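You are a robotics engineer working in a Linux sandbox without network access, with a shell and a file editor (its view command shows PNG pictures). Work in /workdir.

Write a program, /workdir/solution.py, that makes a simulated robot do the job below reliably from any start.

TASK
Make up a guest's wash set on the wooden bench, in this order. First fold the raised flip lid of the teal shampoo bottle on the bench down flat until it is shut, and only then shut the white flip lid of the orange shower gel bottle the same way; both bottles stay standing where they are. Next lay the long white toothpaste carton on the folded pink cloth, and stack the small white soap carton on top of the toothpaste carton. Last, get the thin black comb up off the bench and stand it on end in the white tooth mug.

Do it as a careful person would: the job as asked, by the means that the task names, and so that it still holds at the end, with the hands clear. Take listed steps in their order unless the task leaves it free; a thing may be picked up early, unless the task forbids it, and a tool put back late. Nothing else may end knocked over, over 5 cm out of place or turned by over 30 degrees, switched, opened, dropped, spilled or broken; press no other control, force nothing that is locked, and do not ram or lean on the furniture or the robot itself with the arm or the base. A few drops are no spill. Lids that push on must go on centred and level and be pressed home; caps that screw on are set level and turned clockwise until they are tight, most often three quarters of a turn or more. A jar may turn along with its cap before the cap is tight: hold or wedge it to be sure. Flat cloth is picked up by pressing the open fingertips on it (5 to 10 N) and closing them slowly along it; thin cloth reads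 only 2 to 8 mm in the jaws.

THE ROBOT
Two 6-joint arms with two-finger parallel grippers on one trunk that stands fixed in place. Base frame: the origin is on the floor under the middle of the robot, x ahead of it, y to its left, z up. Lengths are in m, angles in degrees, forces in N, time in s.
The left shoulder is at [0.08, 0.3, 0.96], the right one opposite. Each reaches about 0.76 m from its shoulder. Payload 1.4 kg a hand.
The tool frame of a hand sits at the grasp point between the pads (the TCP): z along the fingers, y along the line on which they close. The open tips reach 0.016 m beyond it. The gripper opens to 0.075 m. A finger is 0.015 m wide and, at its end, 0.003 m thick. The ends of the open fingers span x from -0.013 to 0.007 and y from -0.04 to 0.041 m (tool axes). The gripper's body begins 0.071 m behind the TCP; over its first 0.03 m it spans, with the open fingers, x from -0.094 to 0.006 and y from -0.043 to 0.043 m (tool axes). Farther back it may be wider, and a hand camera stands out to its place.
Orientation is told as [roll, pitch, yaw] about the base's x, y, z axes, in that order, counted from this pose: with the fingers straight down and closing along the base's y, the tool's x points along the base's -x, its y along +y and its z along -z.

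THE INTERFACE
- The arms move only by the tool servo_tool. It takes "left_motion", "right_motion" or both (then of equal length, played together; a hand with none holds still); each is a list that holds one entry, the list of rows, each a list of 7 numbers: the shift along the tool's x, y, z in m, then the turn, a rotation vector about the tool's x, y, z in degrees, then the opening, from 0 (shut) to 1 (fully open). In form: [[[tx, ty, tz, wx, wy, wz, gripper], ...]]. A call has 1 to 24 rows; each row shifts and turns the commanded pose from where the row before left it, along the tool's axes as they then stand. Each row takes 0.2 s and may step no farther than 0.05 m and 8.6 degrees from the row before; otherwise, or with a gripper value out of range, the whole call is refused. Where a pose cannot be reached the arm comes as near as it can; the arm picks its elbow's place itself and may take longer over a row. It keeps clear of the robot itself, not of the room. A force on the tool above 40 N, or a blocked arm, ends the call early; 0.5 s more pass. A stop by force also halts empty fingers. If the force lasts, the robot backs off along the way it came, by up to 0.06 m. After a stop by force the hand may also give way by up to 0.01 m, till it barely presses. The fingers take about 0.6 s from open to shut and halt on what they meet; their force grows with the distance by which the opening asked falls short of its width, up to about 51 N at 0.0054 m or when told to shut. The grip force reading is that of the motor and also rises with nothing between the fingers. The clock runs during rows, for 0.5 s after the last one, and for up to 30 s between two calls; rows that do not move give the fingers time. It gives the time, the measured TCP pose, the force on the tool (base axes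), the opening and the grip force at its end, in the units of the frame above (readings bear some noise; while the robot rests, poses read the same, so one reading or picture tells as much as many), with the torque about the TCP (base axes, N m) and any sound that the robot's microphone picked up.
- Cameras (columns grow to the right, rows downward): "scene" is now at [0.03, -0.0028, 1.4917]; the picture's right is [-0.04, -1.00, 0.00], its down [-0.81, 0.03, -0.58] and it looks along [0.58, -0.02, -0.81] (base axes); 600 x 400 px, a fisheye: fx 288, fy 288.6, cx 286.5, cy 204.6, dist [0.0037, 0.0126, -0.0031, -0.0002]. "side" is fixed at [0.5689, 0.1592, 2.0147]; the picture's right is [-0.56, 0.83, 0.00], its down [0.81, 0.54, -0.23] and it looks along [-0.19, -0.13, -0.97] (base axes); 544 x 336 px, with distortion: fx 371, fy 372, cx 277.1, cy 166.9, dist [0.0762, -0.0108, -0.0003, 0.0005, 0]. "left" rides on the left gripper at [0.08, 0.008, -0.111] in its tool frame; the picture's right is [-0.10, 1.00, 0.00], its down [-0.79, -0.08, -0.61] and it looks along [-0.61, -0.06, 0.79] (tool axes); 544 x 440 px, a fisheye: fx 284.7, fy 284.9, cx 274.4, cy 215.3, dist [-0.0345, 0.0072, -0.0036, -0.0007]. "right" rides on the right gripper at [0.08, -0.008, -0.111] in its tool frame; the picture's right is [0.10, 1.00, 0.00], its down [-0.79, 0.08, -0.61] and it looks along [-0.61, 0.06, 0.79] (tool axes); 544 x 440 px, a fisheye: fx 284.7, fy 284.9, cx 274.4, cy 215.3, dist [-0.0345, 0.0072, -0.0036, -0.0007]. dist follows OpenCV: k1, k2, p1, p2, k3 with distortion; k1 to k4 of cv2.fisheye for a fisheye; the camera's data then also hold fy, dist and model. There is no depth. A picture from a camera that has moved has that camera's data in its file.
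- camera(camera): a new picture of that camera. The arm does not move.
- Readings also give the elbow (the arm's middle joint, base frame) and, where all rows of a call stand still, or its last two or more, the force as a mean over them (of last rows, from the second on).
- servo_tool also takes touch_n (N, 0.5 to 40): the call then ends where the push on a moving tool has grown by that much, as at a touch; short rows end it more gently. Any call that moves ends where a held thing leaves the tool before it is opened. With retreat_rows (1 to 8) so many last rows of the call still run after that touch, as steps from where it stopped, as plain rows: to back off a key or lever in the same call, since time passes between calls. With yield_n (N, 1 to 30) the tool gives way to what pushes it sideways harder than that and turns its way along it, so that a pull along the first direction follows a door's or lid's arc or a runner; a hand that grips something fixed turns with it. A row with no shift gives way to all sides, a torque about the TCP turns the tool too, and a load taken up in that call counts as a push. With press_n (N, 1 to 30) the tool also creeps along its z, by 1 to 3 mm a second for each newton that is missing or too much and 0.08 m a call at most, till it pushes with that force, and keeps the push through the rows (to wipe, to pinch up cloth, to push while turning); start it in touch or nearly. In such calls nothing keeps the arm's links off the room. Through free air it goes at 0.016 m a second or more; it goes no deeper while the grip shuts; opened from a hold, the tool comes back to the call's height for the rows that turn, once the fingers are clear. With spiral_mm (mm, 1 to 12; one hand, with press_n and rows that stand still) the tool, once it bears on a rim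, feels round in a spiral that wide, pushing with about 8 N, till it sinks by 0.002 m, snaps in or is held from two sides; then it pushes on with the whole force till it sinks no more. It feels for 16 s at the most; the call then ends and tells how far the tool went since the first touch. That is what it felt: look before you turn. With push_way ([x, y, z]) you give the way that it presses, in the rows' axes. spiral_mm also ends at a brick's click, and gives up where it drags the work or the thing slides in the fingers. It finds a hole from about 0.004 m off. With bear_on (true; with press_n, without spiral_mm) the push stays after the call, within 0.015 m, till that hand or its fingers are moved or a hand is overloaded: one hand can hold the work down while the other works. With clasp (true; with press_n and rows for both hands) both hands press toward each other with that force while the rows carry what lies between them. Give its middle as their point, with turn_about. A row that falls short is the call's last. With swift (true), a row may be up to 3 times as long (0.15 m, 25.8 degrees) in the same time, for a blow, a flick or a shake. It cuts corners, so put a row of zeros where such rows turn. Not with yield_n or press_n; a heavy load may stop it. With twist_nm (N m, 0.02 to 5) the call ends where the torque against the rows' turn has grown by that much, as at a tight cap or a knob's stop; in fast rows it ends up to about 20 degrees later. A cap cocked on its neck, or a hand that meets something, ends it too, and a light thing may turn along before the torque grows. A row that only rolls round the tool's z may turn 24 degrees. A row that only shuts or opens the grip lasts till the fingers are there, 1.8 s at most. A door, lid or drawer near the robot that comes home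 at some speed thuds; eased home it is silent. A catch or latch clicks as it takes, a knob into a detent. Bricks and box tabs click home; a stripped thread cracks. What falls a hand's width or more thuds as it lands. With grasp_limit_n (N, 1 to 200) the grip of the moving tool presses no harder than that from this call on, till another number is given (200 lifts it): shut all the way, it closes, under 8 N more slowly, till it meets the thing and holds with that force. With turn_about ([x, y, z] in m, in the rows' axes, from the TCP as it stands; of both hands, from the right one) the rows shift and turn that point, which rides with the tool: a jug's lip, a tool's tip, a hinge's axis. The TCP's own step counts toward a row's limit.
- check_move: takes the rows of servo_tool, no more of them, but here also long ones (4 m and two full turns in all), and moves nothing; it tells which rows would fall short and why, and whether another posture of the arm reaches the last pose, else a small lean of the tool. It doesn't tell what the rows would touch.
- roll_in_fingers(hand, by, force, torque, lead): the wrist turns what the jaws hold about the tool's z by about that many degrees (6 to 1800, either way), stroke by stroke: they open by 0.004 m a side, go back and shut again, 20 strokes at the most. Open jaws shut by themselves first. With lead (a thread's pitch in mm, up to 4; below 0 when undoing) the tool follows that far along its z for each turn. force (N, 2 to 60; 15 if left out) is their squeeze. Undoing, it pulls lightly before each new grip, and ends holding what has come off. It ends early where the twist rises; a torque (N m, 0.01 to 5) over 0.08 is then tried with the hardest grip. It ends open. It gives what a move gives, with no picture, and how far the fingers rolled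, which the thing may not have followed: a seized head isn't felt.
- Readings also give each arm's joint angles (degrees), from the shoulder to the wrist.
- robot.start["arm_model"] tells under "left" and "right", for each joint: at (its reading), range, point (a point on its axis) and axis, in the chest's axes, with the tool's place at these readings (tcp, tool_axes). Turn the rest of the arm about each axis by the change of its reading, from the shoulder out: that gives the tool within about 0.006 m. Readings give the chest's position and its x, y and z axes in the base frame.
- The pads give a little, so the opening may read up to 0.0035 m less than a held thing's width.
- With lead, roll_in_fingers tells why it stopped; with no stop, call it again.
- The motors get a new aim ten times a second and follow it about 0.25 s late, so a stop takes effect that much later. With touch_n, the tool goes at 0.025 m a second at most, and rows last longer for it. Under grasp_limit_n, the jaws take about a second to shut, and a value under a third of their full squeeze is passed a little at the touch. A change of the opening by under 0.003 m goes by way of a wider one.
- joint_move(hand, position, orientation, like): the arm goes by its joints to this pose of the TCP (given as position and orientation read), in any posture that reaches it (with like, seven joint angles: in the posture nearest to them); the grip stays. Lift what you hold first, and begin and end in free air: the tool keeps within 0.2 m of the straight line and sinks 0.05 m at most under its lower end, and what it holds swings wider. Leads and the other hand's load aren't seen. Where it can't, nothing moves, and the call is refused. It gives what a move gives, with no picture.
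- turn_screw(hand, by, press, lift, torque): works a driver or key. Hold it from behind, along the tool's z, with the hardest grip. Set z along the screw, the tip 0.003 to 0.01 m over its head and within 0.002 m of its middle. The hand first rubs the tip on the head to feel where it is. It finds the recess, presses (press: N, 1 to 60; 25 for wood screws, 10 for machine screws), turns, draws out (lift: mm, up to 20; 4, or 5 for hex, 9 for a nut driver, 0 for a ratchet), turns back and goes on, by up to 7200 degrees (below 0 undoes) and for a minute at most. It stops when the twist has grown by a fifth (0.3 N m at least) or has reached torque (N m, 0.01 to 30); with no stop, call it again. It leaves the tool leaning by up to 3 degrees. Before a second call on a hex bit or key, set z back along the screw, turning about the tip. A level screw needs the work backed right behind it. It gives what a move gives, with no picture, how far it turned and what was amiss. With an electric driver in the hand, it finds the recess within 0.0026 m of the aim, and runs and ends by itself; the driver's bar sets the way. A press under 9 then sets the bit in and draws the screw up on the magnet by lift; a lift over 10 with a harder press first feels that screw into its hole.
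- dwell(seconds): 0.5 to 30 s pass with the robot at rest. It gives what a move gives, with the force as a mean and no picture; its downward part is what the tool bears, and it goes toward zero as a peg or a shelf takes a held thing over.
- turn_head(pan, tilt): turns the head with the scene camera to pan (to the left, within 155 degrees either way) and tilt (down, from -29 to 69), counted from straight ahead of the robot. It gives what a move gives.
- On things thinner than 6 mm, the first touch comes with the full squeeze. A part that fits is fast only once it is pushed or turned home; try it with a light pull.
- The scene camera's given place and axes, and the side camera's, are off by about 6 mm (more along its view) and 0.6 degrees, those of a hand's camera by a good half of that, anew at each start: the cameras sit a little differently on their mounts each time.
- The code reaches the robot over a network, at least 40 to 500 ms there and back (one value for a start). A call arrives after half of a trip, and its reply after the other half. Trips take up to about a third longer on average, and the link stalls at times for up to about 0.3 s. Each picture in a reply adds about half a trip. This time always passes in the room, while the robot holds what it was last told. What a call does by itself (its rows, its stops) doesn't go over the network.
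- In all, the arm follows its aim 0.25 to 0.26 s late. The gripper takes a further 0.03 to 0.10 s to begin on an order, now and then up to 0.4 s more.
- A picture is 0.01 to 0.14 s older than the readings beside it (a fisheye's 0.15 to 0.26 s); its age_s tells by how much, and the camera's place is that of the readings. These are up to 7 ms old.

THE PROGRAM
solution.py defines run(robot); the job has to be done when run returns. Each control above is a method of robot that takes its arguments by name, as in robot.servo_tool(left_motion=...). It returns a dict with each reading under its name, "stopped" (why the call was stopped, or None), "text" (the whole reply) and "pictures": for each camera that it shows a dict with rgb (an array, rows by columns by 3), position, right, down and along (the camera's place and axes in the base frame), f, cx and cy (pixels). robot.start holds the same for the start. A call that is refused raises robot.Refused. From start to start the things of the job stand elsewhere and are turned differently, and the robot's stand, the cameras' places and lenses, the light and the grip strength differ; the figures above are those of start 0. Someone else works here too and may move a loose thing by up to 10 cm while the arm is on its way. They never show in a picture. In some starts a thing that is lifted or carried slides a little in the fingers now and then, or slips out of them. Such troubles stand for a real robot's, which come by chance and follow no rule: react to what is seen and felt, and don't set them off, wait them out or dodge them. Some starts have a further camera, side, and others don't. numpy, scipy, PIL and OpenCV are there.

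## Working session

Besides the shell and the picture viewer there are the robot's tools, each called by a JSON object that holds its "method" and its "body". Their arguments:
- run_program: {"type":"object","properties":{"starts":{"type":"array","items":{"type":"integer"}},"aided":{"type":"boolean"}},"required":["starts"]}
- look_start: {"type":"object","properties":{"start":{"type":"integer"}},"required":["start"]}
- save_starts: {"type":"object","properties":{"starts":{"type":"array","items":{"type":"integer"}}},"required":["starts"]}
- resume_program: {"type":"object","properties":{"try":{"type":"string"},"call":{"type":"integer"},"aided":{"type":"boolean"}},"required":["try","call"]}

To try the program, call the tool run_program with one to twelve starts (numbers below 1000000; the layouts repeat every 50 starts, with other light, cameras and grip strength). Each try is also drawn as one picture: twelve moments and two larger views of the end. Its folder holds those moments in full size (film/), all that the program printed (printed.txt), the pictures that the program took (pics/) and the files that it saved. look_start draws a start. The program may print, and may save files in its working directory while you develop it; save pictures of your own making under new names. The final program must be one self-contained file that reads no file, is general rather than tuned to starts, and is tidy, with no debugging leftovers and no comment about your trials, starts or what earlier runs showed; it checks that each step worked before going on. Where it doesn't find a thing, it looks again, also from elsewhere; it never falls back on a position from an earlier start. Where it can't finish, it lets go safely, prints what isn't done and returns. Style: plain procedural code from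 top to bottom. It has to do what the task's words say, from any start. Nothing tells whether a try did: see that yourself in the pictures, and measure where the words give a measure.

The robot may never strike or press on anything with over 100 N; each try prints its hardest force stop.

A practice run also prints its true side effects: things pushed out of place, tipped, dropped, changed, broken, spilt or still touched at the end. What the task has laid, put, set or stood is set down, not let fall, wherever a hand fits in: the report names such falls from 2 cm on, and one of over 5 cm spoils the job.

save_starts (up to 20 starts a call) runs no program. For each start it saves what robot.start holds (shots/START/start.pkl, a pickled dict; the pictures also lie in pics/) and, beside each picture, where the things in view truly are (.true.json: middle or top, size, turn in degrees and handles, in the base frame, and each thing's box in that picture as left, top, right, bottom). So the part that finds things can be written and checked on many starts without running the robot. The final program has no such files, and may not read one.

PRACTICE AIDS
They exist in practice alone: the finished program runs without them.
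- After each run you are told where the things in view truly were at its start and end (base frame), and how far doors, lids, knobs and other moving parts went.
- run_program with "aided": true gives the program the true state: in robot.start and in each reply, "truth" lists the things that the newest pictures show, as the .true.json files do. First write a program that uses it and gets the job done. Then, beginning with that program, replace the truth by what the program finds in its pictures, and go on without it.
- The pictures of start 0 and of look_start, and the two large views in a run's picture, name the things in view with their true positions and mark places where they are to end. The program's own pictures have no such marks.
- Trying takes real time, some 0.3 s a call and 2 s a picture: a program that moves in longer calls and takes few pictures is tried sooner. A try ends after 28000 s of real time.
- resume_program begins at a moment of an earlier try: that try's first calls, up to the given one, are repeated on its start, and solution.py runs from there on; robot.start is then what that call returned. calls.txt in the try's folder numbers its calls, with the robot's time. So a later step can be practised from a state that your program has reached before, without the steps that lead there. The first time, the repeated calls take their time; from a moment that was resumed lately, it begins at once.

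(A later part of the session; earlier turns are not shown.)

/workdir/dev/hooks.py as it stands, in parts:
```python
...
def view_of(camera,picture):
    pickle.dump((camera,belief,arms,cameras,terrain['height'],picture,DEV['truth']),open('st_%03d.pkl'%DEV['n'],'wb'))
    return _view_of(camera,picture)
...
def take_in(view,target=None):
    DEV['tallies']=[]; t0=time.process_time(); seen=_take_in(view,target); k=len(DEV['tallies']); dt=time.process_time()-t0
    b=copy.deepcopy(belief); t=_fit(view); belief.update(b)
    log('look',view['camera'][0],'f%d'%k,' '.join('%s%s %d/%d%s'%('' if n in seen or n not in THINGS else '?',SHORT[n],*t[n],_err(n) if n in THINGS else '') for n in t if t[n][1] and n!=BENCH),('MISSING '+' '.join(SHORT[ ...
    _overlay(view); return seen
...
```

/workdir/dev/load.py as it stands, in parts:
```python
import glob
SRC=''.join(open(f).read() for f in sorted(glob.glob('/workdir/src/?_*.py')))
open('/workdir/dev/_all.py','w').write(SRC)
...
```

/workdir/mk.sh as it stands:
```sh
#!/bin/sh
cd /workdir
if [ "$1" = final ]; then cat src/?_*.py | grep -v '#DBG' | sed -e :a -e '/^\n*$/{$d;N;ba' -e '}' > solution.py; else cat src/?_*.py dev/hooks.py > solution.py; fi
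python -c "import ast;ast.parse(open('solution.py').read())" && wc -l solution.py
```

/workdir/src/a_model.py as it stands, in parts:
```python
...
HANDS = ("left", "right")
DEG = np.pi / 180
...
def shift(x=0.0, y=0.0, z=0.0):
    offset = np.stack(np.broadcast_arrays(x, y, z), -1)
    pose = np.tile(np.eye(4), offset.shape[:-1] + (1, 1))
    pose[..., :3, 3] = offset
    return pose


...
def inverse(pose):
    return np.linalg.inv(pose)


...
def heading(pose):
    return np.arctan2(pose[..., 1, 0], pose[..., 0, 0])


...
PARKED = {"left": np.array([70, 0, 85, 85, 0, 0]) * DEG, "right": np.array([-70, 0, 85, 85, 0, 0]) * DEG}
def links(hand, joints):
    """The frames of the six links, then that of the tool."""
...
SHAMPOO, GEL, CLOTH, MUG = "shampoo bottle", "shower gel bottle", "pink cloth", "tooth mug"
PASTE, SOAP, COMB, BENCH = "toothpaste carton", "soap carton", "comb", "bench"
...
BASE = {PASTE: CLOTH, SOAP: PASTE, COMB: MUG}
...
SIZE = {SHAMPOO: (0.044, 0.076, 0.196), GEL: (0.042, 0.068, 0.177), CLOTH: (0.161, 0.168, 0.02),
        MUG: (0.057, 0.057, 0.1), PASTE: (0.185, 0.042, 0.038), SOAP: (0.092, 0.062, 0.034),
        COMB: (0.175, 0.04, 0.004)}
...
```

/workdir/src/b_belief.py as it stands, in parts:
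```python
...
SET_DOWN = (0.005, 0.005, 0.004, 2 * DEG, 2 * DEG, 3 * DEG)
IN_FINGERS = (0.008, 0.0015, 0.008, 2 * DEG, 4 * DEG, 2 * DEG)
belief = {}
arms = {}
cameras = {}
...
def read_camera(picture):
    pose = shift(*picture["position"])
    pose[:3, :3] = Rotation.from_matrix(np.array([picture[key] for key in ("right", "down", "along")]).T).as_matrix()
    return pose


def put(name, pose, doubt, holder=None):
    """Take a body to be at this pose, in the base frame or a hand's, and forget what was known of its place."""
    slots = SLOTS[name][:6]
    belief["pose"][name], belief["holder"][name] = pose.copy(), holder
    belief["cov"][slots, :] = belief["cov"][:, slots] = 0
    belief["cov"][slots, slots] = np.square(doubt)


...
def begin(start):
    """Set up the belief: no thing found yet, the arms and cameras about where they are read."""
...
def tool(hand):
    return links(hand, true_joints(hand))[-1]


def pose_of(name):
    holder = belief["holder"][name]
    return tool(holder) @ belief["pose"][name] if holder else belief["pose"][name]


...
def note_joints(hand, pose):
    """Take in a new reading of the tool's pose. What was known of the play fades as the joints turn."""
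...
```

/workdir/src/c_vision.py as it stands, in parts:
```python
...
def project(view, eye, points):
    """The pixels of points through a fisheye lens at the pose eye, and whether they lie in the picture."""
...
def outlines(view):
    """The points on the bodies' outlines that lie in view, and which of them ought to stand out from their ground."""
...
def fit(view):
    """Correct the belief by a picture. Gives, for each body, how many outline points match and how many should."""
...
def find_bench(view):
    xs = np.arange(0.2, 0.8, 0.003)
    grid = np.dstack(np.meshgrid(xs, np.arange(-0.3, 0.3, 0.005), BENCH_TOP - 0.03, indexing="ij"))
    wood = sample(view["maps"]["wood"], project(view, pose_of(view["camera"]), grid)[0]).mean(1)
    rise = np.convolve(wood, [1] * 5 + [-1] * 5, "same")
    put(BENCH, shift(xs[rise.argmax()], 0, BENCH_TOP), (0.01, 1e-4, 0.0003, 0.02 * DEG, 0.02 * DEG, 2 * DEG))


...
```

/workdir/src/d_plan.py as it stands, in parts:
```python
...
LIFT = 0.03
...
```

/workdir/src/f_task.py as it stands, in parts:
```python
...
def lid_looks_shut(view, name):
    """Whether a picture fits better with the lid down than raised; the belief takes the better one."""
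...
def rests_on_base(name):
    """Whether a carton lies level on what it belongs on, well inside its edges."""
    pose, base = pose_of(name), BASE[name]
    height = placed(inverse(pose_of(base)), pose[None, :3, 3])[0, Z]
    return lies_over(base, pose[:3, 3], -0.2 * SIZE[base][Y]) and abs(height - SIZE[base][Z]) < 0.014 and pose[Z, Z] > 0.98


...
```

```bash
cd /workdir && ./mk.sh final && cat lg.sh && grep -v "settle\|set_fingers\|free_path" runs/033_start47/out.txt | sed -n '1,150p' | cut -c1-260
```

```text
1576 solution.py
#!/bin/sh
# lg.sh run start from to [things-to-drop]
awk -v a=$3 -v b=$4 '$1+0>=a && $1+0<=b' /workdir/runs/$(printf %03d $1)_start$2/out.txt | grep -v "> find" | sed -E "s/ \??(${5:-fing}) [0-9]+\/[0-9]+(\[[^]]*\])?//g; s/np.float64//g; s/array//g; s/  +/ /g" | cut -c1-200
  0 # g
  0 > survey
  6  look s f15 teal 52/57 oran 60/66 clot 37/38[-2 8 -0 -0d] mug 35/36[6 -1 0] comb 34/35[-1 3 -0 1d] past 35/36[0 14 -0 1d] soap 31/32[-4 8 -0 1d] 
  8  look l f1 teal 75/82[-2 4 1 -1d] oran 20/22[-2 4 1 2d] clot 44/45[-2 7 -0 -1d] mug 31/33[3 -1 0] comb 37/37[-2 4 -0 0d] ?past 5/5[-1 11 -0 1d] soap 49/50[-4 6 -0 -1d] fing 48/50 
 10  look l f1 ?teal 10/10[-2 4 1 -1d] oran 92/94[-3 4 1 -1d] clot 75/78[-2 7 -0 -0d] past 14/15[-2 11 0 1d] soap 63/65[-5 5 -0 0d] fing 44/45 
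 12  look l f2 teal 21/39 oran 80/108[-5 5 1 -1d] clot 32/32[-5 6 -0 -0d] ?mug 10/10[3 -0 0] comb 24/28[-2 3 -0 1d] past 50/60[-9 8 0 1d] soap 24/24[-7 4 -0 0d] fing 47/49 
 15  look r f1 teal 64/68[-1 4 1 -1d] oran 33/38[-3 5 1 -1d] clot 33/33[-4 7 -0 0d] mug 36/38[5 4 0] comb 73/73[-1 3 -1 1d] past 21/31[-8 9 0 1d] soap 35/37[-6 4 -0 1d] fing 39/39 
 17  look r f1 teal 29/31[-1 5 1 0d] oran 29/33[-3 5 1 -0d] ?clot 7/9[-4 7 -0 0d] mug 41/49[4 4 0] comb 60/60[-1 3 -1 1d] fing 40/41 
 19  look r f1 teal 23/24[-3 5 1 -1d] mug 51/52[2 5 0] comb 24/24[-2 4 -0 1d] fing 47/47 
 20 # -> True cpu 8
 20 # shut_lid shampoo bottle
 20 > find
 21  look s f1 teal 54/57 oran 58/70 clot 37/38[-5 7 -0 -0d] mug 36/36[2 5 0] comb 33/35[-2 4 -0 1d] past 34/36[-8 9 0 1d] soap 31/31[-6 5 -0 1d] 
 21 = plan_lid ('right', array([ -0.,   0., -70.]))
 24 look r f5 teal 69/81[-2 5 1 0d] oran 67/85[-4 5 0 0d] clot 11/11[-5 7 -0 0d] mug 13/13[3 5 0] ?past 6/8[-8 9 0 1d] fing 11/11 
 28 look r f4 teal 71/80[-3 5 1 0d] oran 107/125[-4 5 0 1d] clot 10/10[-5 7 -0 0d] mug 11/11[3 5 0] ?past 6/7[-8 8 0 1d] fing 33/33 
 30 !! servo_tool stopped None heard click
 33 = lid_looks_shut (True, [(44, 79), (61, 68)], -0.0)
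 34 # -> True cpu 3
 34 # shut_lid shower gel bottle
 34 > find
 35  look s f3 teal 59/60 oran 53/66 clot 37/38[-5 6 -0 0d] mug 36/36[3 5 0] comb 34/35[-1 4 -0 1d] past 34/36[-8 8 0 1d] soap 32/32[-6 4 -0 1d] 
 35 = plan_lid ('right', array([ -0.,   0., -70.]))
 39 look r f2 teal 70/78[-3 5 2 0d] oran 79/83[-4 4 0 1d] clot 30/32[-5 7 -0 0d] ?mug 1/1[3 5 0] past 11/20[-8 8 0 1d] fing 13/13 
 41 look r f4 teal 82/90[-3 5 2 0d] oran 71/88[-4 4 0 1d] clot 34/35[-5 7 -0 0d] past 11/18[-8 8 0 1d] fing 9/9 
 42 !! servo_tool stopped None heard click
 45 = lid_looks_shut (True, [(52, 82), (70, 101)], -0.0)
 47 # -> True cpu 2
 47 # lay_carton toothpaste carton
 47 > find
 48  look s f1 teal 59/60 oran 54/71 clot 37/38[-6 7 -0 0d] mug 36/36[3 5 0] comb 32/34[-1 4 -0 1d] past 34/36[-8 8 0 1d] soap 31/31[-6 4 -0 1d] 
 48 > pick_up past
 48  = plan_transfer [73.9 33.3] 12: 4.0 left x-45 yaw-0 roll0 lean48 False
 51  look l f4 clot 44/45[-6 7 -0 0d] past 46/65[3 12 0 1d] fing 14/14 
 51 TROUBLE the toothpaste carton isn't where it was ['lay_carton', 'transfer', 'pick_up']
 51 # g
 51 > clear_hands
 53 # -> None cpu 0
 53 # lay_carton toothpaste carton
 53 > find
 54  look s f5 teal 61/61 oran 53/71 clot 37/38[-5 7 -0 0d] mug 36/36[3 5 0] comb 32/34[-1 3 -0 1d] past 35/36[-7 9 -0 2d] soap 31/31[-6 4 -0 1d] 
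 54 > pick_up past
 54  = plan_transfer [65.7 37.2] 14: 2.4 left x-30 yaw-0 roll0 lean42 False
 57  look l f1 clot 45/46[-6 7 -1 0d] past 67/71[-8 8 0 1d] fing 40/42 
 59  look l f1 clot 41/42[-6 7 -1 0d] past 77/79[-9 8 0 1d] fing 41/43 
 70  look l f2 clot 38/39[-6 7 -1 0d] past 66/66[-9 8 2 1d] fing 8/8 
 70 > set_down left past
 72  look s f2 teal 60/61[-3 6 1 0d] oran 55/71[-4 5 0 1d] clot 20/21[-6 7 -1 0d] mug 36/36[4 5 0] comb 35/37[-1 4 -0 1d] past 17/19[-5 6 2 1d] soap 30/30[-6 4 -0 1d] 
 73  look l f2 ?teal 3/3[-3 6 1 0d] oran 93/114[-4 5 0 1d] clot 68/68[-6 7 -1 0d] past 62/64[-5 6 1 1d] fing 5/5 
 81  = bear_down (True, array([ 3. , -1.3,  2.2]))
 84 look l f1 teal 56/66[-2 6 2 0d] oran 94/108[-5 5 0 1d] clot 63/66[-6 7 -1 0d] ?mug 2/2[4 6 0] past 64/64[-7 7 1 1d] fing 16/16 
 85 > find
 86  look s f5 teal 60/61 oran 56/71 clot 31/33[-6 7 -1 0d] mug 36/36[4 6 0] comb 34/37[-0 4 -0 1d] past 26/37[-7 7 1 1d] soap 31/31[-6 5 -0 1d] 
 86 = rests_on_base (np.True_, 'past', array([-2.5, -1.8, 21.8]))
 86 = rests_on_base (np.True_, 'past', array([-2.5, -1.8, 21.8]))
 86 # -> True cpu 5
 86 # lay_carton soap carton
 86 > find
 87  look s f1 teal 60/61 oran 55/71 clot 31/33[-6 7 -1 0d] mug 36/36[4 5 0] comb 34/37[-0 4 -0 1d] past 28/37[-7 7 1 1d] soap 31/31[-6 5 -0 1d] 
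 87 > pick_up soap
 87  = plan_transfer [50.9 15.5] -89: 2.3 left x-10 yaw-0 roll0 lean48 False
 91  look l f1 teal 17/25[-3 6 1 0d] oran 12/13[-5 6 0 1d] clot 47/47[-6 8 -1 0d] ?mug 5/5[3 6 0] comb 28/29[-1 4 -0 1d] past 56/63[-7 7 1 1d] soap 29/29[-7 5 -0 1d] fing 49/49 
 93  look l f3 ?teal 8/18[-3 6 1 0d] ?oran 6/8[-5 6 0 1d] clot 44/45[-6 8 -1 0d] ?mug 5/5[3 6 0] comb 16/17[-1 4 -1 1d] past 45/46[-7 7 1 1d] soap 37/40[-8 6 0 2d] fing 45/45 
103  look l f2 ?teal 0/1[-3 6 1 0d] ?oran 3/3[-5 6 0 1d] clot 44/45[-6 8 -1 0d] past 48/49[-7 7 1 1d] soap 19/27[-8 9 2 1d] fing 14/14 
103 > set_down left soap
106  look s f1 teal 60/61[-3 6 1 0d] oran 55/71[-5 6 0 1d] clot 19/21[-6 8 -1 0d] mug 36/36[3 6 0] comb 35/37[-1 4 -1 1d] past 19/21[-7 7 1 1d] ?soap 1/1[-9 6 5 1d] 
107  look l f2 ?teal 1/1[-3 6 1 0d] oran 97/115[-5 6 0 1d] clot 63/65[-6 8 -1 0d] past 43/43[-6 7 1 1d] soap 20/21[-6 6 3 1d] 
113  = bear_down (True, array([ 3.8, -1.7,  2.1]))
116 look l f1 teal 43/48[-2 6 1 0d] oran 106/124[-5 6 0 1d] clot 41/41[-6 8 -1 0d] past 17/17[-6 7 1 1d] soap 39/45[-7 7 1 1d] fing 8/8 
117 > find
118  look s f1 teal 60/61 oran 56/71 clot 29/31[-6 8 -1 0d] mug 36/36[3 5 1] comb 32/35[-1 4 -1 1d] past 20/25[-6 7 1 1d] soap 27/28[-7 6 1 1d] 
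118 = rests_on_base (np.True_, 'past', array([-2.6, -1.7, 22.2]))
118 = rests_on_base (np.True_, 'soap', array([ 4.5, -0.6, 37.3]))
118 # -> True cpu 4
118 # stand_comb comb
118 > find
119  look s f1 teal 60/61 oran 56/71 clot 29/31[-6 8 -1 0d] mug 36/36[3 5 1] comb 33/35[-1 4 -1 1d] past 21/25[-6 7 1 1d] soap 27/28[-6 6 1 1d] 
119 = plan_transfer [ 50.8 -19.1] -90: 1.1 right x60 yaw-0 roll0 lean-15 False
119 > find
120  look s f1 teal 60/61 oran 57/71 clot 29/31[-6 8 -1 0d] mug 36/36[3 5 1] comb 34/36[-1 4 -0 1d] past 20/25[-6 7 2 1d] soap 27/28[-6 6 1 1d] 
120 > pick_up comb
120  = plan_transfer [ 50.8 -19.1] -90: 1.2 right x60 yaw-0 roll0 lean-15 False
123  look r f1 teal 31/36[-2 7 1 0d] mug 30/31[5 6 1] comb 69/69[0 4 -0 1d] fing 47/48 
126  look r f1 teal 28/33[-0 7 1 0d] mug 39/40[7 7 0] comb 81/83[2 5 -0 1d] fing 50/50 
129  = bear_down (True, array([ 0.9, -0.2,  1.9]))
137  look r f2 teal 36/40[-0 7 1 0d] mug 43/43[7 6 0] comb 40/41[2 5 1 2d] fing 22/23 
137 > set_down right comb
140  look s f2 teal 59/61[-0 7 1 0d] oran 55/71[-3 7 0 1d] clot 29/31[-4 9 -1 0d] mug 33/34[7 7 0] comb 12/16[4 9 1] past 22/25[-5 8 2 1d] soap 26/27[-4 7 1 1d] 
141  look r f1 teal 48/51[-0 7 1 0d] oran 22/23[-3 7 -0 1d] ?clot 3/3[-4 9 -1 0d] ?past 3/5[-5 9 2 1d] fing 3/3 
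148  = bear_down (True, array([-0.4, -2.1,  6.1]))
152 look s f2 teal 60/61 oran 56/71 clot 29/31[-4 9 -1 0d] mug 23/25[7 7 0] past 21/25[-5 9 2 1d] soap 27/28[-4 7 0 1d] MISSING comb
152 = comb_in_mug True
152 # -> True cpu 9
152 # keep_in_place soap carton
152 > find
153  look s f3 teal 60/61 oran 56/71 clot 29/31[-4 9 -1 0d] mug 24/25[7 7 0] past 19/25[-5 9 2 1d] soap 27/28[-4 7 0 1d] MISSING comb
153 = rests_on_base (np.True_, 'past', array([-2.1, -1.3, 22.5]))
153 = rests_on_base (np.True_, 'soap', array([ 6. , -1.2, 36.6]))
153 # -> True cpu 0
```

```bash
cd /workdir && ls runs/032_start47/pics/*.png | xargs -n1 basename | sed 's/.png//' | tr '\n' ' '; cat runs/032_start47/pics/135_left.json; echo; grep -n camera runs/032_start47/calls.txt | cut -d: -f2 | awk '{printf "%s(%s) ",$1,$2}'; python - <<'EOF'
import cv2,numpy as np
d='/workdir/runs/032_start47/pics/'
ims=[]
for n in ['097_left','100_scene','119_left','123_left','135_left','137_scene']:
    im=cv2.imread(d+n+'.png')
    if 'scene' in n: im=im[110:250,170:343]
    im=cv2.resize(im,(544,440),interpolation=cv2.INTER_CUBIC); cv2.putText(im,n,(5,18),0,.6,(0,255,255),2); ims.append(im)
cv2.imwrite('/workdir/view/a.png',np.vstack([np.hstack(ims[:3]),np.hstack(ims[3:])]))
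EOF
```

```text
000_left 000_right 000_scene 000_side 008_scene 011_left 013_left 016_left 020_right 023_right 026_right 028_scene 032_right 035_right 044_right 047_scene 052_right 054_right 059_right 063_scene 067_left 069_left 082_left 085_scene 086_left 097_left 100_scene 101_scene 105_left 108_left 119_left 122_scene 123_left 125_scene 126_left 135_left 137_scene 138_scene 141_left 143_left 156_left 158_scene 159_left 170_left 172_scene 173_scene 176_left 180_left 188_left 189_scene 190_left 200_left 203_scene 204_scene 207_left 211_left 223_left 225_scene 226_left 236_left 239_scene 240_scene 243_left 246_left 253_left 255_scene 256_left 264_left 266_scene 267_scene 270_left 273_left 285_left 287_scene 288_left 297_left 299_scene 300_scene 303_left 307_left 319_left 321_scene 322_left 332_left 334_scene 335_scene 338_left 342_left 351_scene 354_left 358_left 368_left 371_scene 372_left 382_left 384_scene 385_scene 388_left 391_left 399_left 401_scene 402_left 410_left 412_scene {"position": [0.5215, 0.2075, 1.0196], "right": [0.4947, 0.8561, 0.1497], "down": [-0.015, -0.1639, 0.9864], "along": [0.869, -0.4902, -0.0683], "f": 284.7, "cx": 274.4, "cy": 215.3, "fy": 284.9, "dist": [-0.0345, 0.0072, -0.0036, -0.0007], "model": "fisheye", "age_s": 0.17}
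6(12.3) 8(19.2) 10(22.6) 12(27.2) 15(37.0) 17(40.9) 19(47.1) 21(52.0) 24(60.6) 27(64.1) 34(74.3) 36(79.7) 40(88.0) 42(90.0) 46(96.9) 49(103.9) 52(110.5) 54(112.5) 65(127.6) 67(132.3) 68(132.7) 78(145.7) 80(151.6) 81(151.9) 85(160.0) 87(162.0) 97(175.7) 99(182.0) 100(182.7) 102(184.7) 103(185.2) 111(195.6) 113(201.4) 114(201.7) 117(208.8) 119(210.8) 130(225.0) 132(227.0) 133(227.8) 143(240.3) 145(246.2) 146(246.6) 149(253.4) 153(257.7) 160(267.3) 161(267.9) 162(268.5) 172(279.9) 174(285.9) 175(286.3) 178(293.2) 182(297.3) 193(310.9) 195(312.6) 196(313.2) 206(324.9) 208(330.7) 209(331.0) 212(337.8) 215(340.9) 221(349.4) 223(351.4) 224(352.1) 232(362.5) 234(368.4) 235(368.7) 238(375.5) 241(378.5) 252(392.2) 254(394.4) 255(395.0) 264(406.0) 266(411.7) 267(412.0) 270(418.9) 274(423.1) 285(436.8) 287(438.7) 288(439.3) 298(452.0) 300(457.8) 301(458.1) 304(464.9) 308(469.2) 316(484.0) 319(490.8) 323(495.3) 333(508.3) 335(510.1) 336(510.8) 346(523.0) 348(528.9) 349(529.2) 352(536.1) 355(539.1) 363(549.7) 365(552.0) 366(552.7) 374(563.2) 376(569.4) 
```

View /workdir/view/a.png

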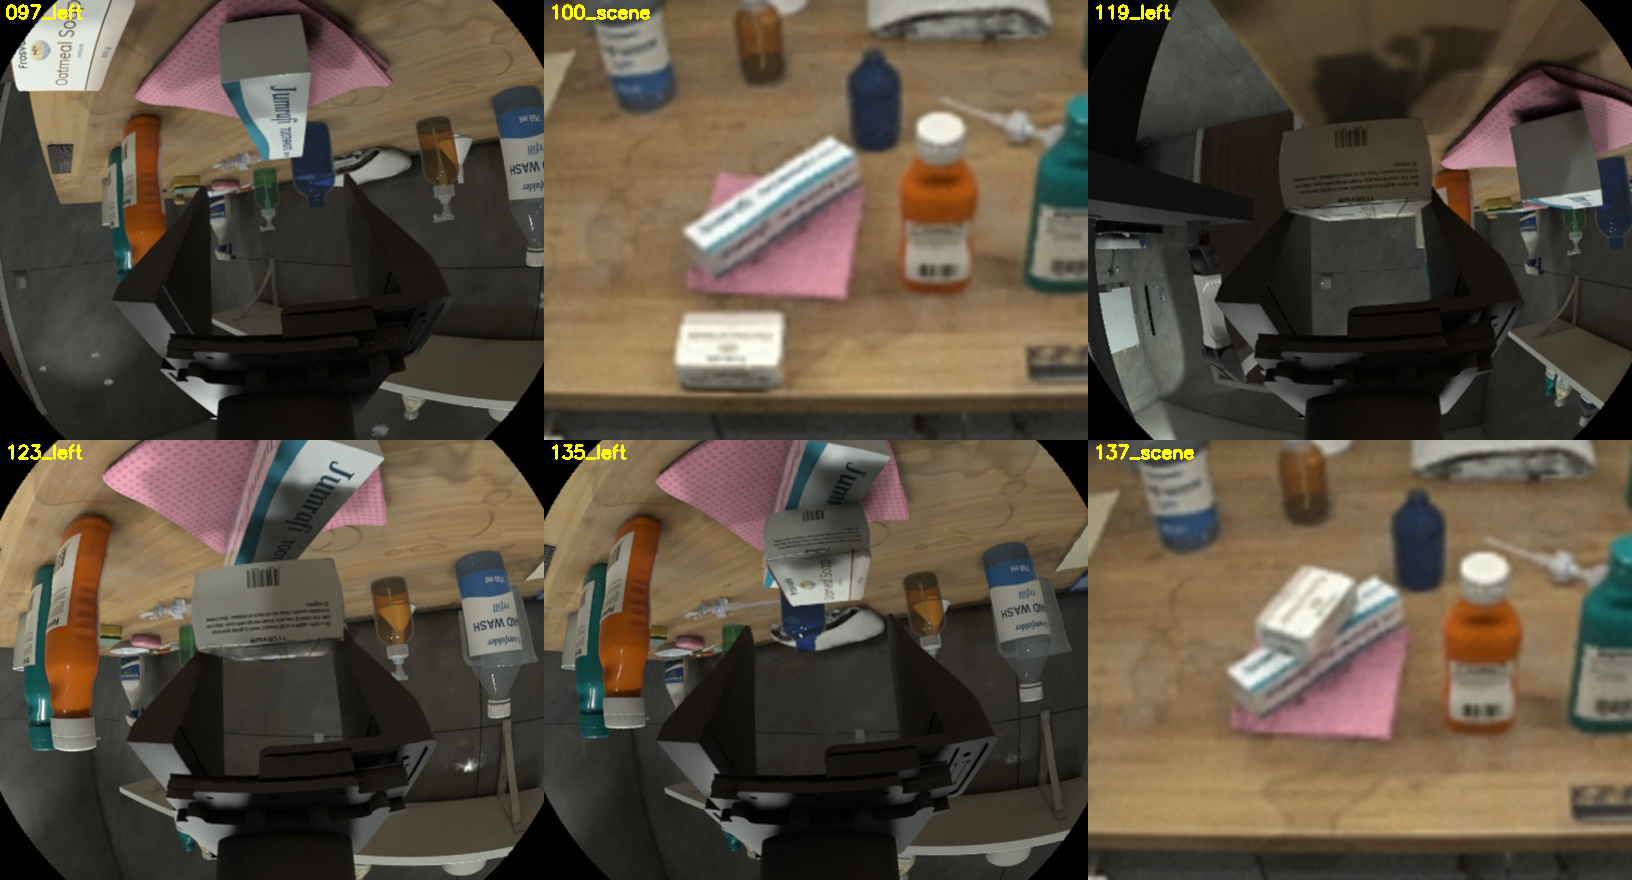

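{"method": "save_starts", "body": {"starts": [47]}}

```text
shots/47: start.pkl, pics/000_scene.true.json, pics/000_right.true.json, pics/000_left.true.json, pics/000_side.true.json
```

```bash
cd /workdir && export OPENBLAS_NUM_THREADS=1 && cat > dev/r47.py <<'EOF'
import sys,json,pickle,glob,os
src=''.join(open(f).read() for f in sorted(glob.glob('/workdir/src/?_*.py')))
exec(src)
np.set_printoptions(suppress=True,precision=1,linewidth=200)
D='/workdir/runs/032_start47/pics/'
def pic(n):
    p=json.load(open(D+n+'.json')); p['rgb']=cv2.imread(D+n+'.png')[...,::-1].copy(); return p
start=pickle.load(open('/workdir/shots/47/start.pkl','rb'))
begin(start); find_bench(view_of('scene',start['pictures']['scene']))
def parkall():
    for h in HANDS: note_joints(h,links(h,PARKED[h])[-1])
def arm_as(n):
    h=n[4:]; note_joints(h,read_camera(pic(n))@inverse(cameras[h]['mount']))
def desc(n):
    p=pose_of(n); return '%s y%.0f tilt%.0f w%.1f'%(p[:3,3]*1000,heading(p)/DEG,np.arccos(min(1,p[2,2]))/DEG,belief['wider'][n]*1000)
def lk(n,target=None,show=True):
    v=view_of(n[4:],pic(n)); seen=take_in(v,target); b=copy.deepcopy(belief); t=fit(v); belief.update(b)
    if show: print(n,' | '.join('%s%s %d/%d %s'%('' if k in seen else '?',k[:4],*t[k],desc(k)) for k in (CLOTH,PASTE,SOAP)))
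    im=(np.clip(v['rgb']/255,0,1)**.75*255).astype(np.uint8); eye=pose_of(v['camera']); s=3 if n[4:]=='scene' else 1
    im=cv2.resize(im,None,fx=s,fy=s,interpolation=cv2.INTER_CUBIC)
    o,c,p,nn,_=outlines(v)
    for a,k in zip(project(v,eye,p)[0],o): cv2.circle(im,tuple(np.round((a+.5)*s-.5).astype(int)),1,{PASTE:(255,0,0),SOAP:(0,0,255)}.get(k,(0,255,0)),-1)
    cv2.imwrite('/tmp/r47_%s.png'%n,im[...,::-1])
def grab(n,name):
    arm_as(n); arms['left']['gap']=SIZE[name][Y]-.001; belief['handled'].add(name)
    put(name,inverse(shift(z=-LIFT)@tool('left'))@pose_of(name),IN_FINGERS,'left'); lk(n)
def drop(name):
    b=pose_of(BASE[name]); p=pose_of(name).copy(); p[2,3]=b[2,3]+SIZE[BASE[name]][2]; put(name,p,SET_DOWN); arms['left']['gap']=.075
parkall(); lk('008_scene')
for n in ('011_left','013_left','016_left'): lk(n,show=False)
parkall()
for n in ('020_right','023_right','026_right'): lk(n,show=False)
parkall(); lk('028_scene',SHAMPOO); arms['right']['gap']=.01
for n in ('032_right','035_right'): lk(n,SHAMPOO,False)
lid_looks_shut(view_of('right',pic('044_right')),SHAMPOO); parkall(); lk('047_scene',GEL)
for n in ('052_right','054_right'): lk(n,GEL,False)
lid_looks_shut(view_of('right',pic('059_right')),GEL); parkall(); lk('063_scene',PASTE)
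lk('067_left',PASTE); lk('069_left',PASTE); grab('082_left',PASTE)
arm_as('086_left'); lk('085_scene',CLOTH); lk('086_left'); drop(PASTE); lk('097_left',PASTE); parkall(); lk('100_scene',PASTE); print(rests_on_base(PASTE))
lk('101_scene',SOAP); lk('105_left',SOAP); lk('108_left',SOAP); grab('119_left',SOAP)
arm_as('123_left'); lk('122_scene',PASTE); lk('123_left'); arm_as('126_left'); lk('125_scene',PASTE); lk('126_left'); drop(SOAP); lk('135_left',SOAP); parkall(); lk('137_scene',SOAP); print(rests_on_base(PASTE),rests_on_base(SOAP))
lk('138_scene',SOAP); lk('141_left',SOAP); lk('143_left',SOAP); grab('156_left',SOAP)
arm_as('159_left'); lk('158_scene',PASTE); lk('159_left'); drop(SOAP); lk('170_left',SOAP); parkall(); lk('172_scene',SOAP); print(rests_on_base(PASTE),rests_on_base(SOAP))
EOF
ls shots/47; python dev/r47.py
```

```text
pics
start.pkl
008_scene pink 37/38 [668.  128.8 850. ] y86 tilt0 w-0.2 | toot 35/36 [747.1 336.8 850. ] y12 tilt0 w-0.3 | soap 34/34 [511.5 156.7 850. ] y-89 tilt0 w-0.3
028_scene pink 37/38 [665.4 128.6 849.8] y86 tilt0 w-1.1 | toot 34/36 [739.2 332.3 850.1] y12 tilt0 w-0.3 | soap 34/34 [508.7 153.7 849.8] y-90 tilt0 w-0.7
047_scene pink 37/38 [665.1 128.3 849.8] y86 tilt0 w-1.3 | toot 34/36 [739.4 332.  850.1] y12 tilt0 w-0.3 | soap 34/34 [509.1 153.3 849.8] y-90 tilt0 w-0.7
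063_scene pink 37/38 [664.2 128.5 849.7] y86 tilt0 w-1.6 | toot 34/36 [739.5 331.9 850.3] y12 tilt0 w-0.4 | soap 34/34 [509.2 153.2 849.8] y-89 tilt0 w-0.7
067_left pink 46/48 [663.8 128.6 849.6] y86 tilt0 w-1.7 | toot 53/56 [739.3 331.8 850.4] y12 tilt0 w-0.2 | ?soap 0/0 [509.2 153.  849.8] y-89 tilt0 w-0.7
069_left pink 44/45 [663.2 128.8 849.5] y86 tilt0 w-1.7 | toot 61/63 [738.5 332.  850.4] y12 tilt0 w-0.1 | ?soap 0/0 [508.7 153.1 849.9] y-89 tilt0 w-0.7
082_left pink 36/38 [663.1 128.7 849.5] y86 tilt0 w-1.8 | toot 48/48 [736.  331.9 874. ] y12 tilt1 w-0.1 | ?soap 0/0 [508.7 153.1 849.9] y-89 tilt0 w-0.7
085_scene pink 22/22 [663.2 128.9 849.5] y86 tilt0 w-1.8 | toot 27/29 [662.8 132.7 892.1] y-45 tilt1 w-0.2 | soap 34/34 [508.6 153.3 849.9] y-89 tilt0 w-0.8
086_left pink 90/91 [662.7 129.5 849.4] y86 tilt0 w-1.9 | toot 53/54 [662.8 135.  890.1] y-45 tilt2 w-0.2 | soap 29/35 [507.6 153.7 850.1] y-90 tilt0 w-0.8
097_left pink 71/73 [662.3 130.6 849.3] y86 tilt0 w-1.9 | toot 69/72 [665.4 131.8 871.4] y-44 tilt1 w-0.2 | soap 28/28 [507.1 154.5 850. ] y-90 tilt0 w-0.8
100_scene pink 28/29 [662.3 130.6 849.3] y86 tilt0 w-2.0 | toot 33/37 [665.4 131.7 871.5] y-44 tilt1 w-0.2 | soap 34/34 [507.1 154.6 850.1] y-90 tilt0 w-0.8
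True
101_scene pink 28/29 [662.4 130.6 849.3] y86 tilt0 w-2.0 | toot 33/37 [665.4 131.8 871.6] y-44 tilt1 w-0.3 | soap 35/35 [507.1 154.7 850.1] y-90 tilt0 w-0.8
105_left pink 56/56 [662.2 131.  849.3] y86 tilt0 w-2.0 | toot 38/50 [665.1 132.1 871.8] y-44 tilt1 w-0.3 | soap 29/29 [506.8 155.  850.1] y-89 tilt0 w-0.8
108_left pink 58/58 [662.1 131.1 849.3] y86 tilt0 w-2.0 | toot 47/53 [664.7 132.2 871.8] y-44 tilt1 w-0.3 | soap 27/29 [506.5 155.2 850.2] y-89 tilt0 w-0.8
119_left pink 54/54 [662.3 130.9 849.2] y86 tilt1 w-2.1 | toot 52/53 [664.7 132.3 871.9] y-44 tilt0 w-0.3 | soap 24/28 [506.4 157.8 875.4] y-90 tilt1 w-0.8
122_scene pink 23/23 [662.4 130.8 849.2] y86 tilt1 w-2.1 | toot 20/24 [664.7 132.3 872. ] y-44 tilt0 w-0.3 | ?soap 7/7 [652.2 135.4 944.8] y-25 tilt1 w-0.8
123_left pink 54/54 [662.2 130.5 849.3] y86 tilt1 w-2.1 | toot 43/43 [675.3 136.9 861. ] y-42 tilt10 w-0.3 | soap 21/25 [650.9 133.3 944.8] y-25 tilt1 w-0.8
125_scene pink 19/19 [662.3 130.5 849.3] y86 tilt1 w-2.1 | toot 20/23 [676.3 136.7 861.8] y-43 tilt11 w-0.3 | ?soap 2/2 [662.1 138.5 919.3] y-23 tilt2 w-0.8
126_left pink 50/50 [662.3 130.4 849.3] y86 tilt1 w-2.1 | toot 34/39 [679.5 136.2 860.7] y-43 tilt12 w-0.4 | soap 22/23 [661.5 137.9 919. ] y-23 tilt1 w-0.8
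135_left pink 49/50 [661.5 130.4 849.2] y86 tilt1 w-2.1 | toot 21/21 [676.7 136.6 861.7] y-43 tilt13 w-0.4 | soap 54/58 [669.  138.7 910.2] y-23 tilt1 w-0.8
137_scene pink 22/23 [661.5 130.3 849.2] y86 tilt1 w-2.1 | toot 24/27 [676.8 136.3 862.4] y-43 tilt14 w-0.4 | soap 17/18 [669.2 138.4 910. ] y-23 tilt0 w-0.8
False True
138_scene pink 22/23 [661.6 130.3 849.2] y86 tilt1 w-2.1 | toot 24/27 [676.7 136.1 863. ] y-44 tilt14 w-0.4 | soap 16/18 [669.3 138.2 909.9] y-24 tilt0 w-0.8
141_left pink 48/48 [661.7 130.2 849.2] y86 tilt1 w-2.2 | toot 16/24 [676.7 136.  863. ] y-44 tilt14 w-0.4 | soap 31/34 [669.4 138.1 909.6] y-23 tilt0 w-0.8
143_left pink 51/52 [661.6 130.2 849.2] y86 tilt1 w-2.2 | toot 24/27 [676.7 136.1 862.9] y-43 tilt14 w-0.4 | soap 45/48 [669.6 138.1 909.5] y-23 tilt0 w-0.8
156_left pink 54/55 [661.7 130.1 849.2] y86 tilt1 w-2.2 | toot 38/40 [676.7 135.9 863. ] y-43 tilt14 w-0.4 | soap 22/23 [664.2 139.4 926.3] y-23 tilt3 w-0.8
158_scene pink 24/24 [661.8 130.1 849.2] y86 tilt1 w-2.2 | toot 23/27 [676.7 135.8 863.3] y-44 tilt14 w-0.4 | ?soap 7/9 [664.8 134.5 940.8] y-23 tilt1 w-0.8
159_left pink 58/58 [661.7 130.1 849.2] y86 tilt1 w-2.2 | toot 42/43 [675.6 136.1 864.9] y-44 tilt16 w-0.4 | soap 19/20 [665.9 135.5 941.6] y-23 tilt1 w-0.8
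170_left pink 41/42 [661.6 130.5 849.1] y86 tilt1 w-2.3 | toot 13/13 [675.6 136.3 864.8] y-44 tilt16 w-0.4 | soap 46/49 [665.4 133.5 907.3] y-25 tilt2 w-0.8
172_scene pink 22/25 [661.7 130.4 849.2] y86 tilt1 w-2.3 | toot 24/27 [675.6 136.3 864.9] y-44 tilt16 w-0.5 | soap 18/19 [665.3 133.4 907.4] y-25 tilt2 w-0.8
False True
```

```bash
cd /workdir && export OPENBLAS_NUM_THREADS=1 && python - <<'EOF'
s=open('dev/r47.py').read()
i=s.index("lk('123_left')")
exec(s[:i].replace("if show:","if 0:"))
n='123_left'; v=view_of('left',pic(n)); b=copy.deepcopy(belief); t=fit(v); print(t[PASTE],desc(PASTE))
def ov(v):
    im=cv2.resize((np.clip(v['rgb']/255,0,1)**.75*255).astype(np.uint8),None,fx=3,fy=3,interpolation=cv2.INTER_CUBIC)
    px,m,pl,fo,ow=v['dbg']
    for a,mm,p,o in zip(px,m,pl,ow):
        if o==PASTE: cv2.circle(im,tuple(np.round(a*3+1).astype(int)),3,(0,255,0) if mm else (255,0,0) if p else (255,255,0),-1)
    return im[:520,500:1300]
a=ov(v); belief.update(b); take_in(v); fit(v); c=ov(v)
m=cv2.resize((v['maps']['striped']*255).astype(np.uint8),None,fx=3,fy=3)[:520,500:1300]
l=cv2.resize(np.clip((v['maps']['light']+2)*100,0,255).astype(np.uint8),None,fx=3,fy=3)[:520,500:1300]
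cv2.imwrite('view/a.png',np.vstack([np.hstack([a,c])[...,::-1],np.dstack([np.hstack([m,l])]*3)]))
EOF
```

```text
True
(23, 45) [664.9 131.9 871.8] y-44 tilt0 w-0.2
```

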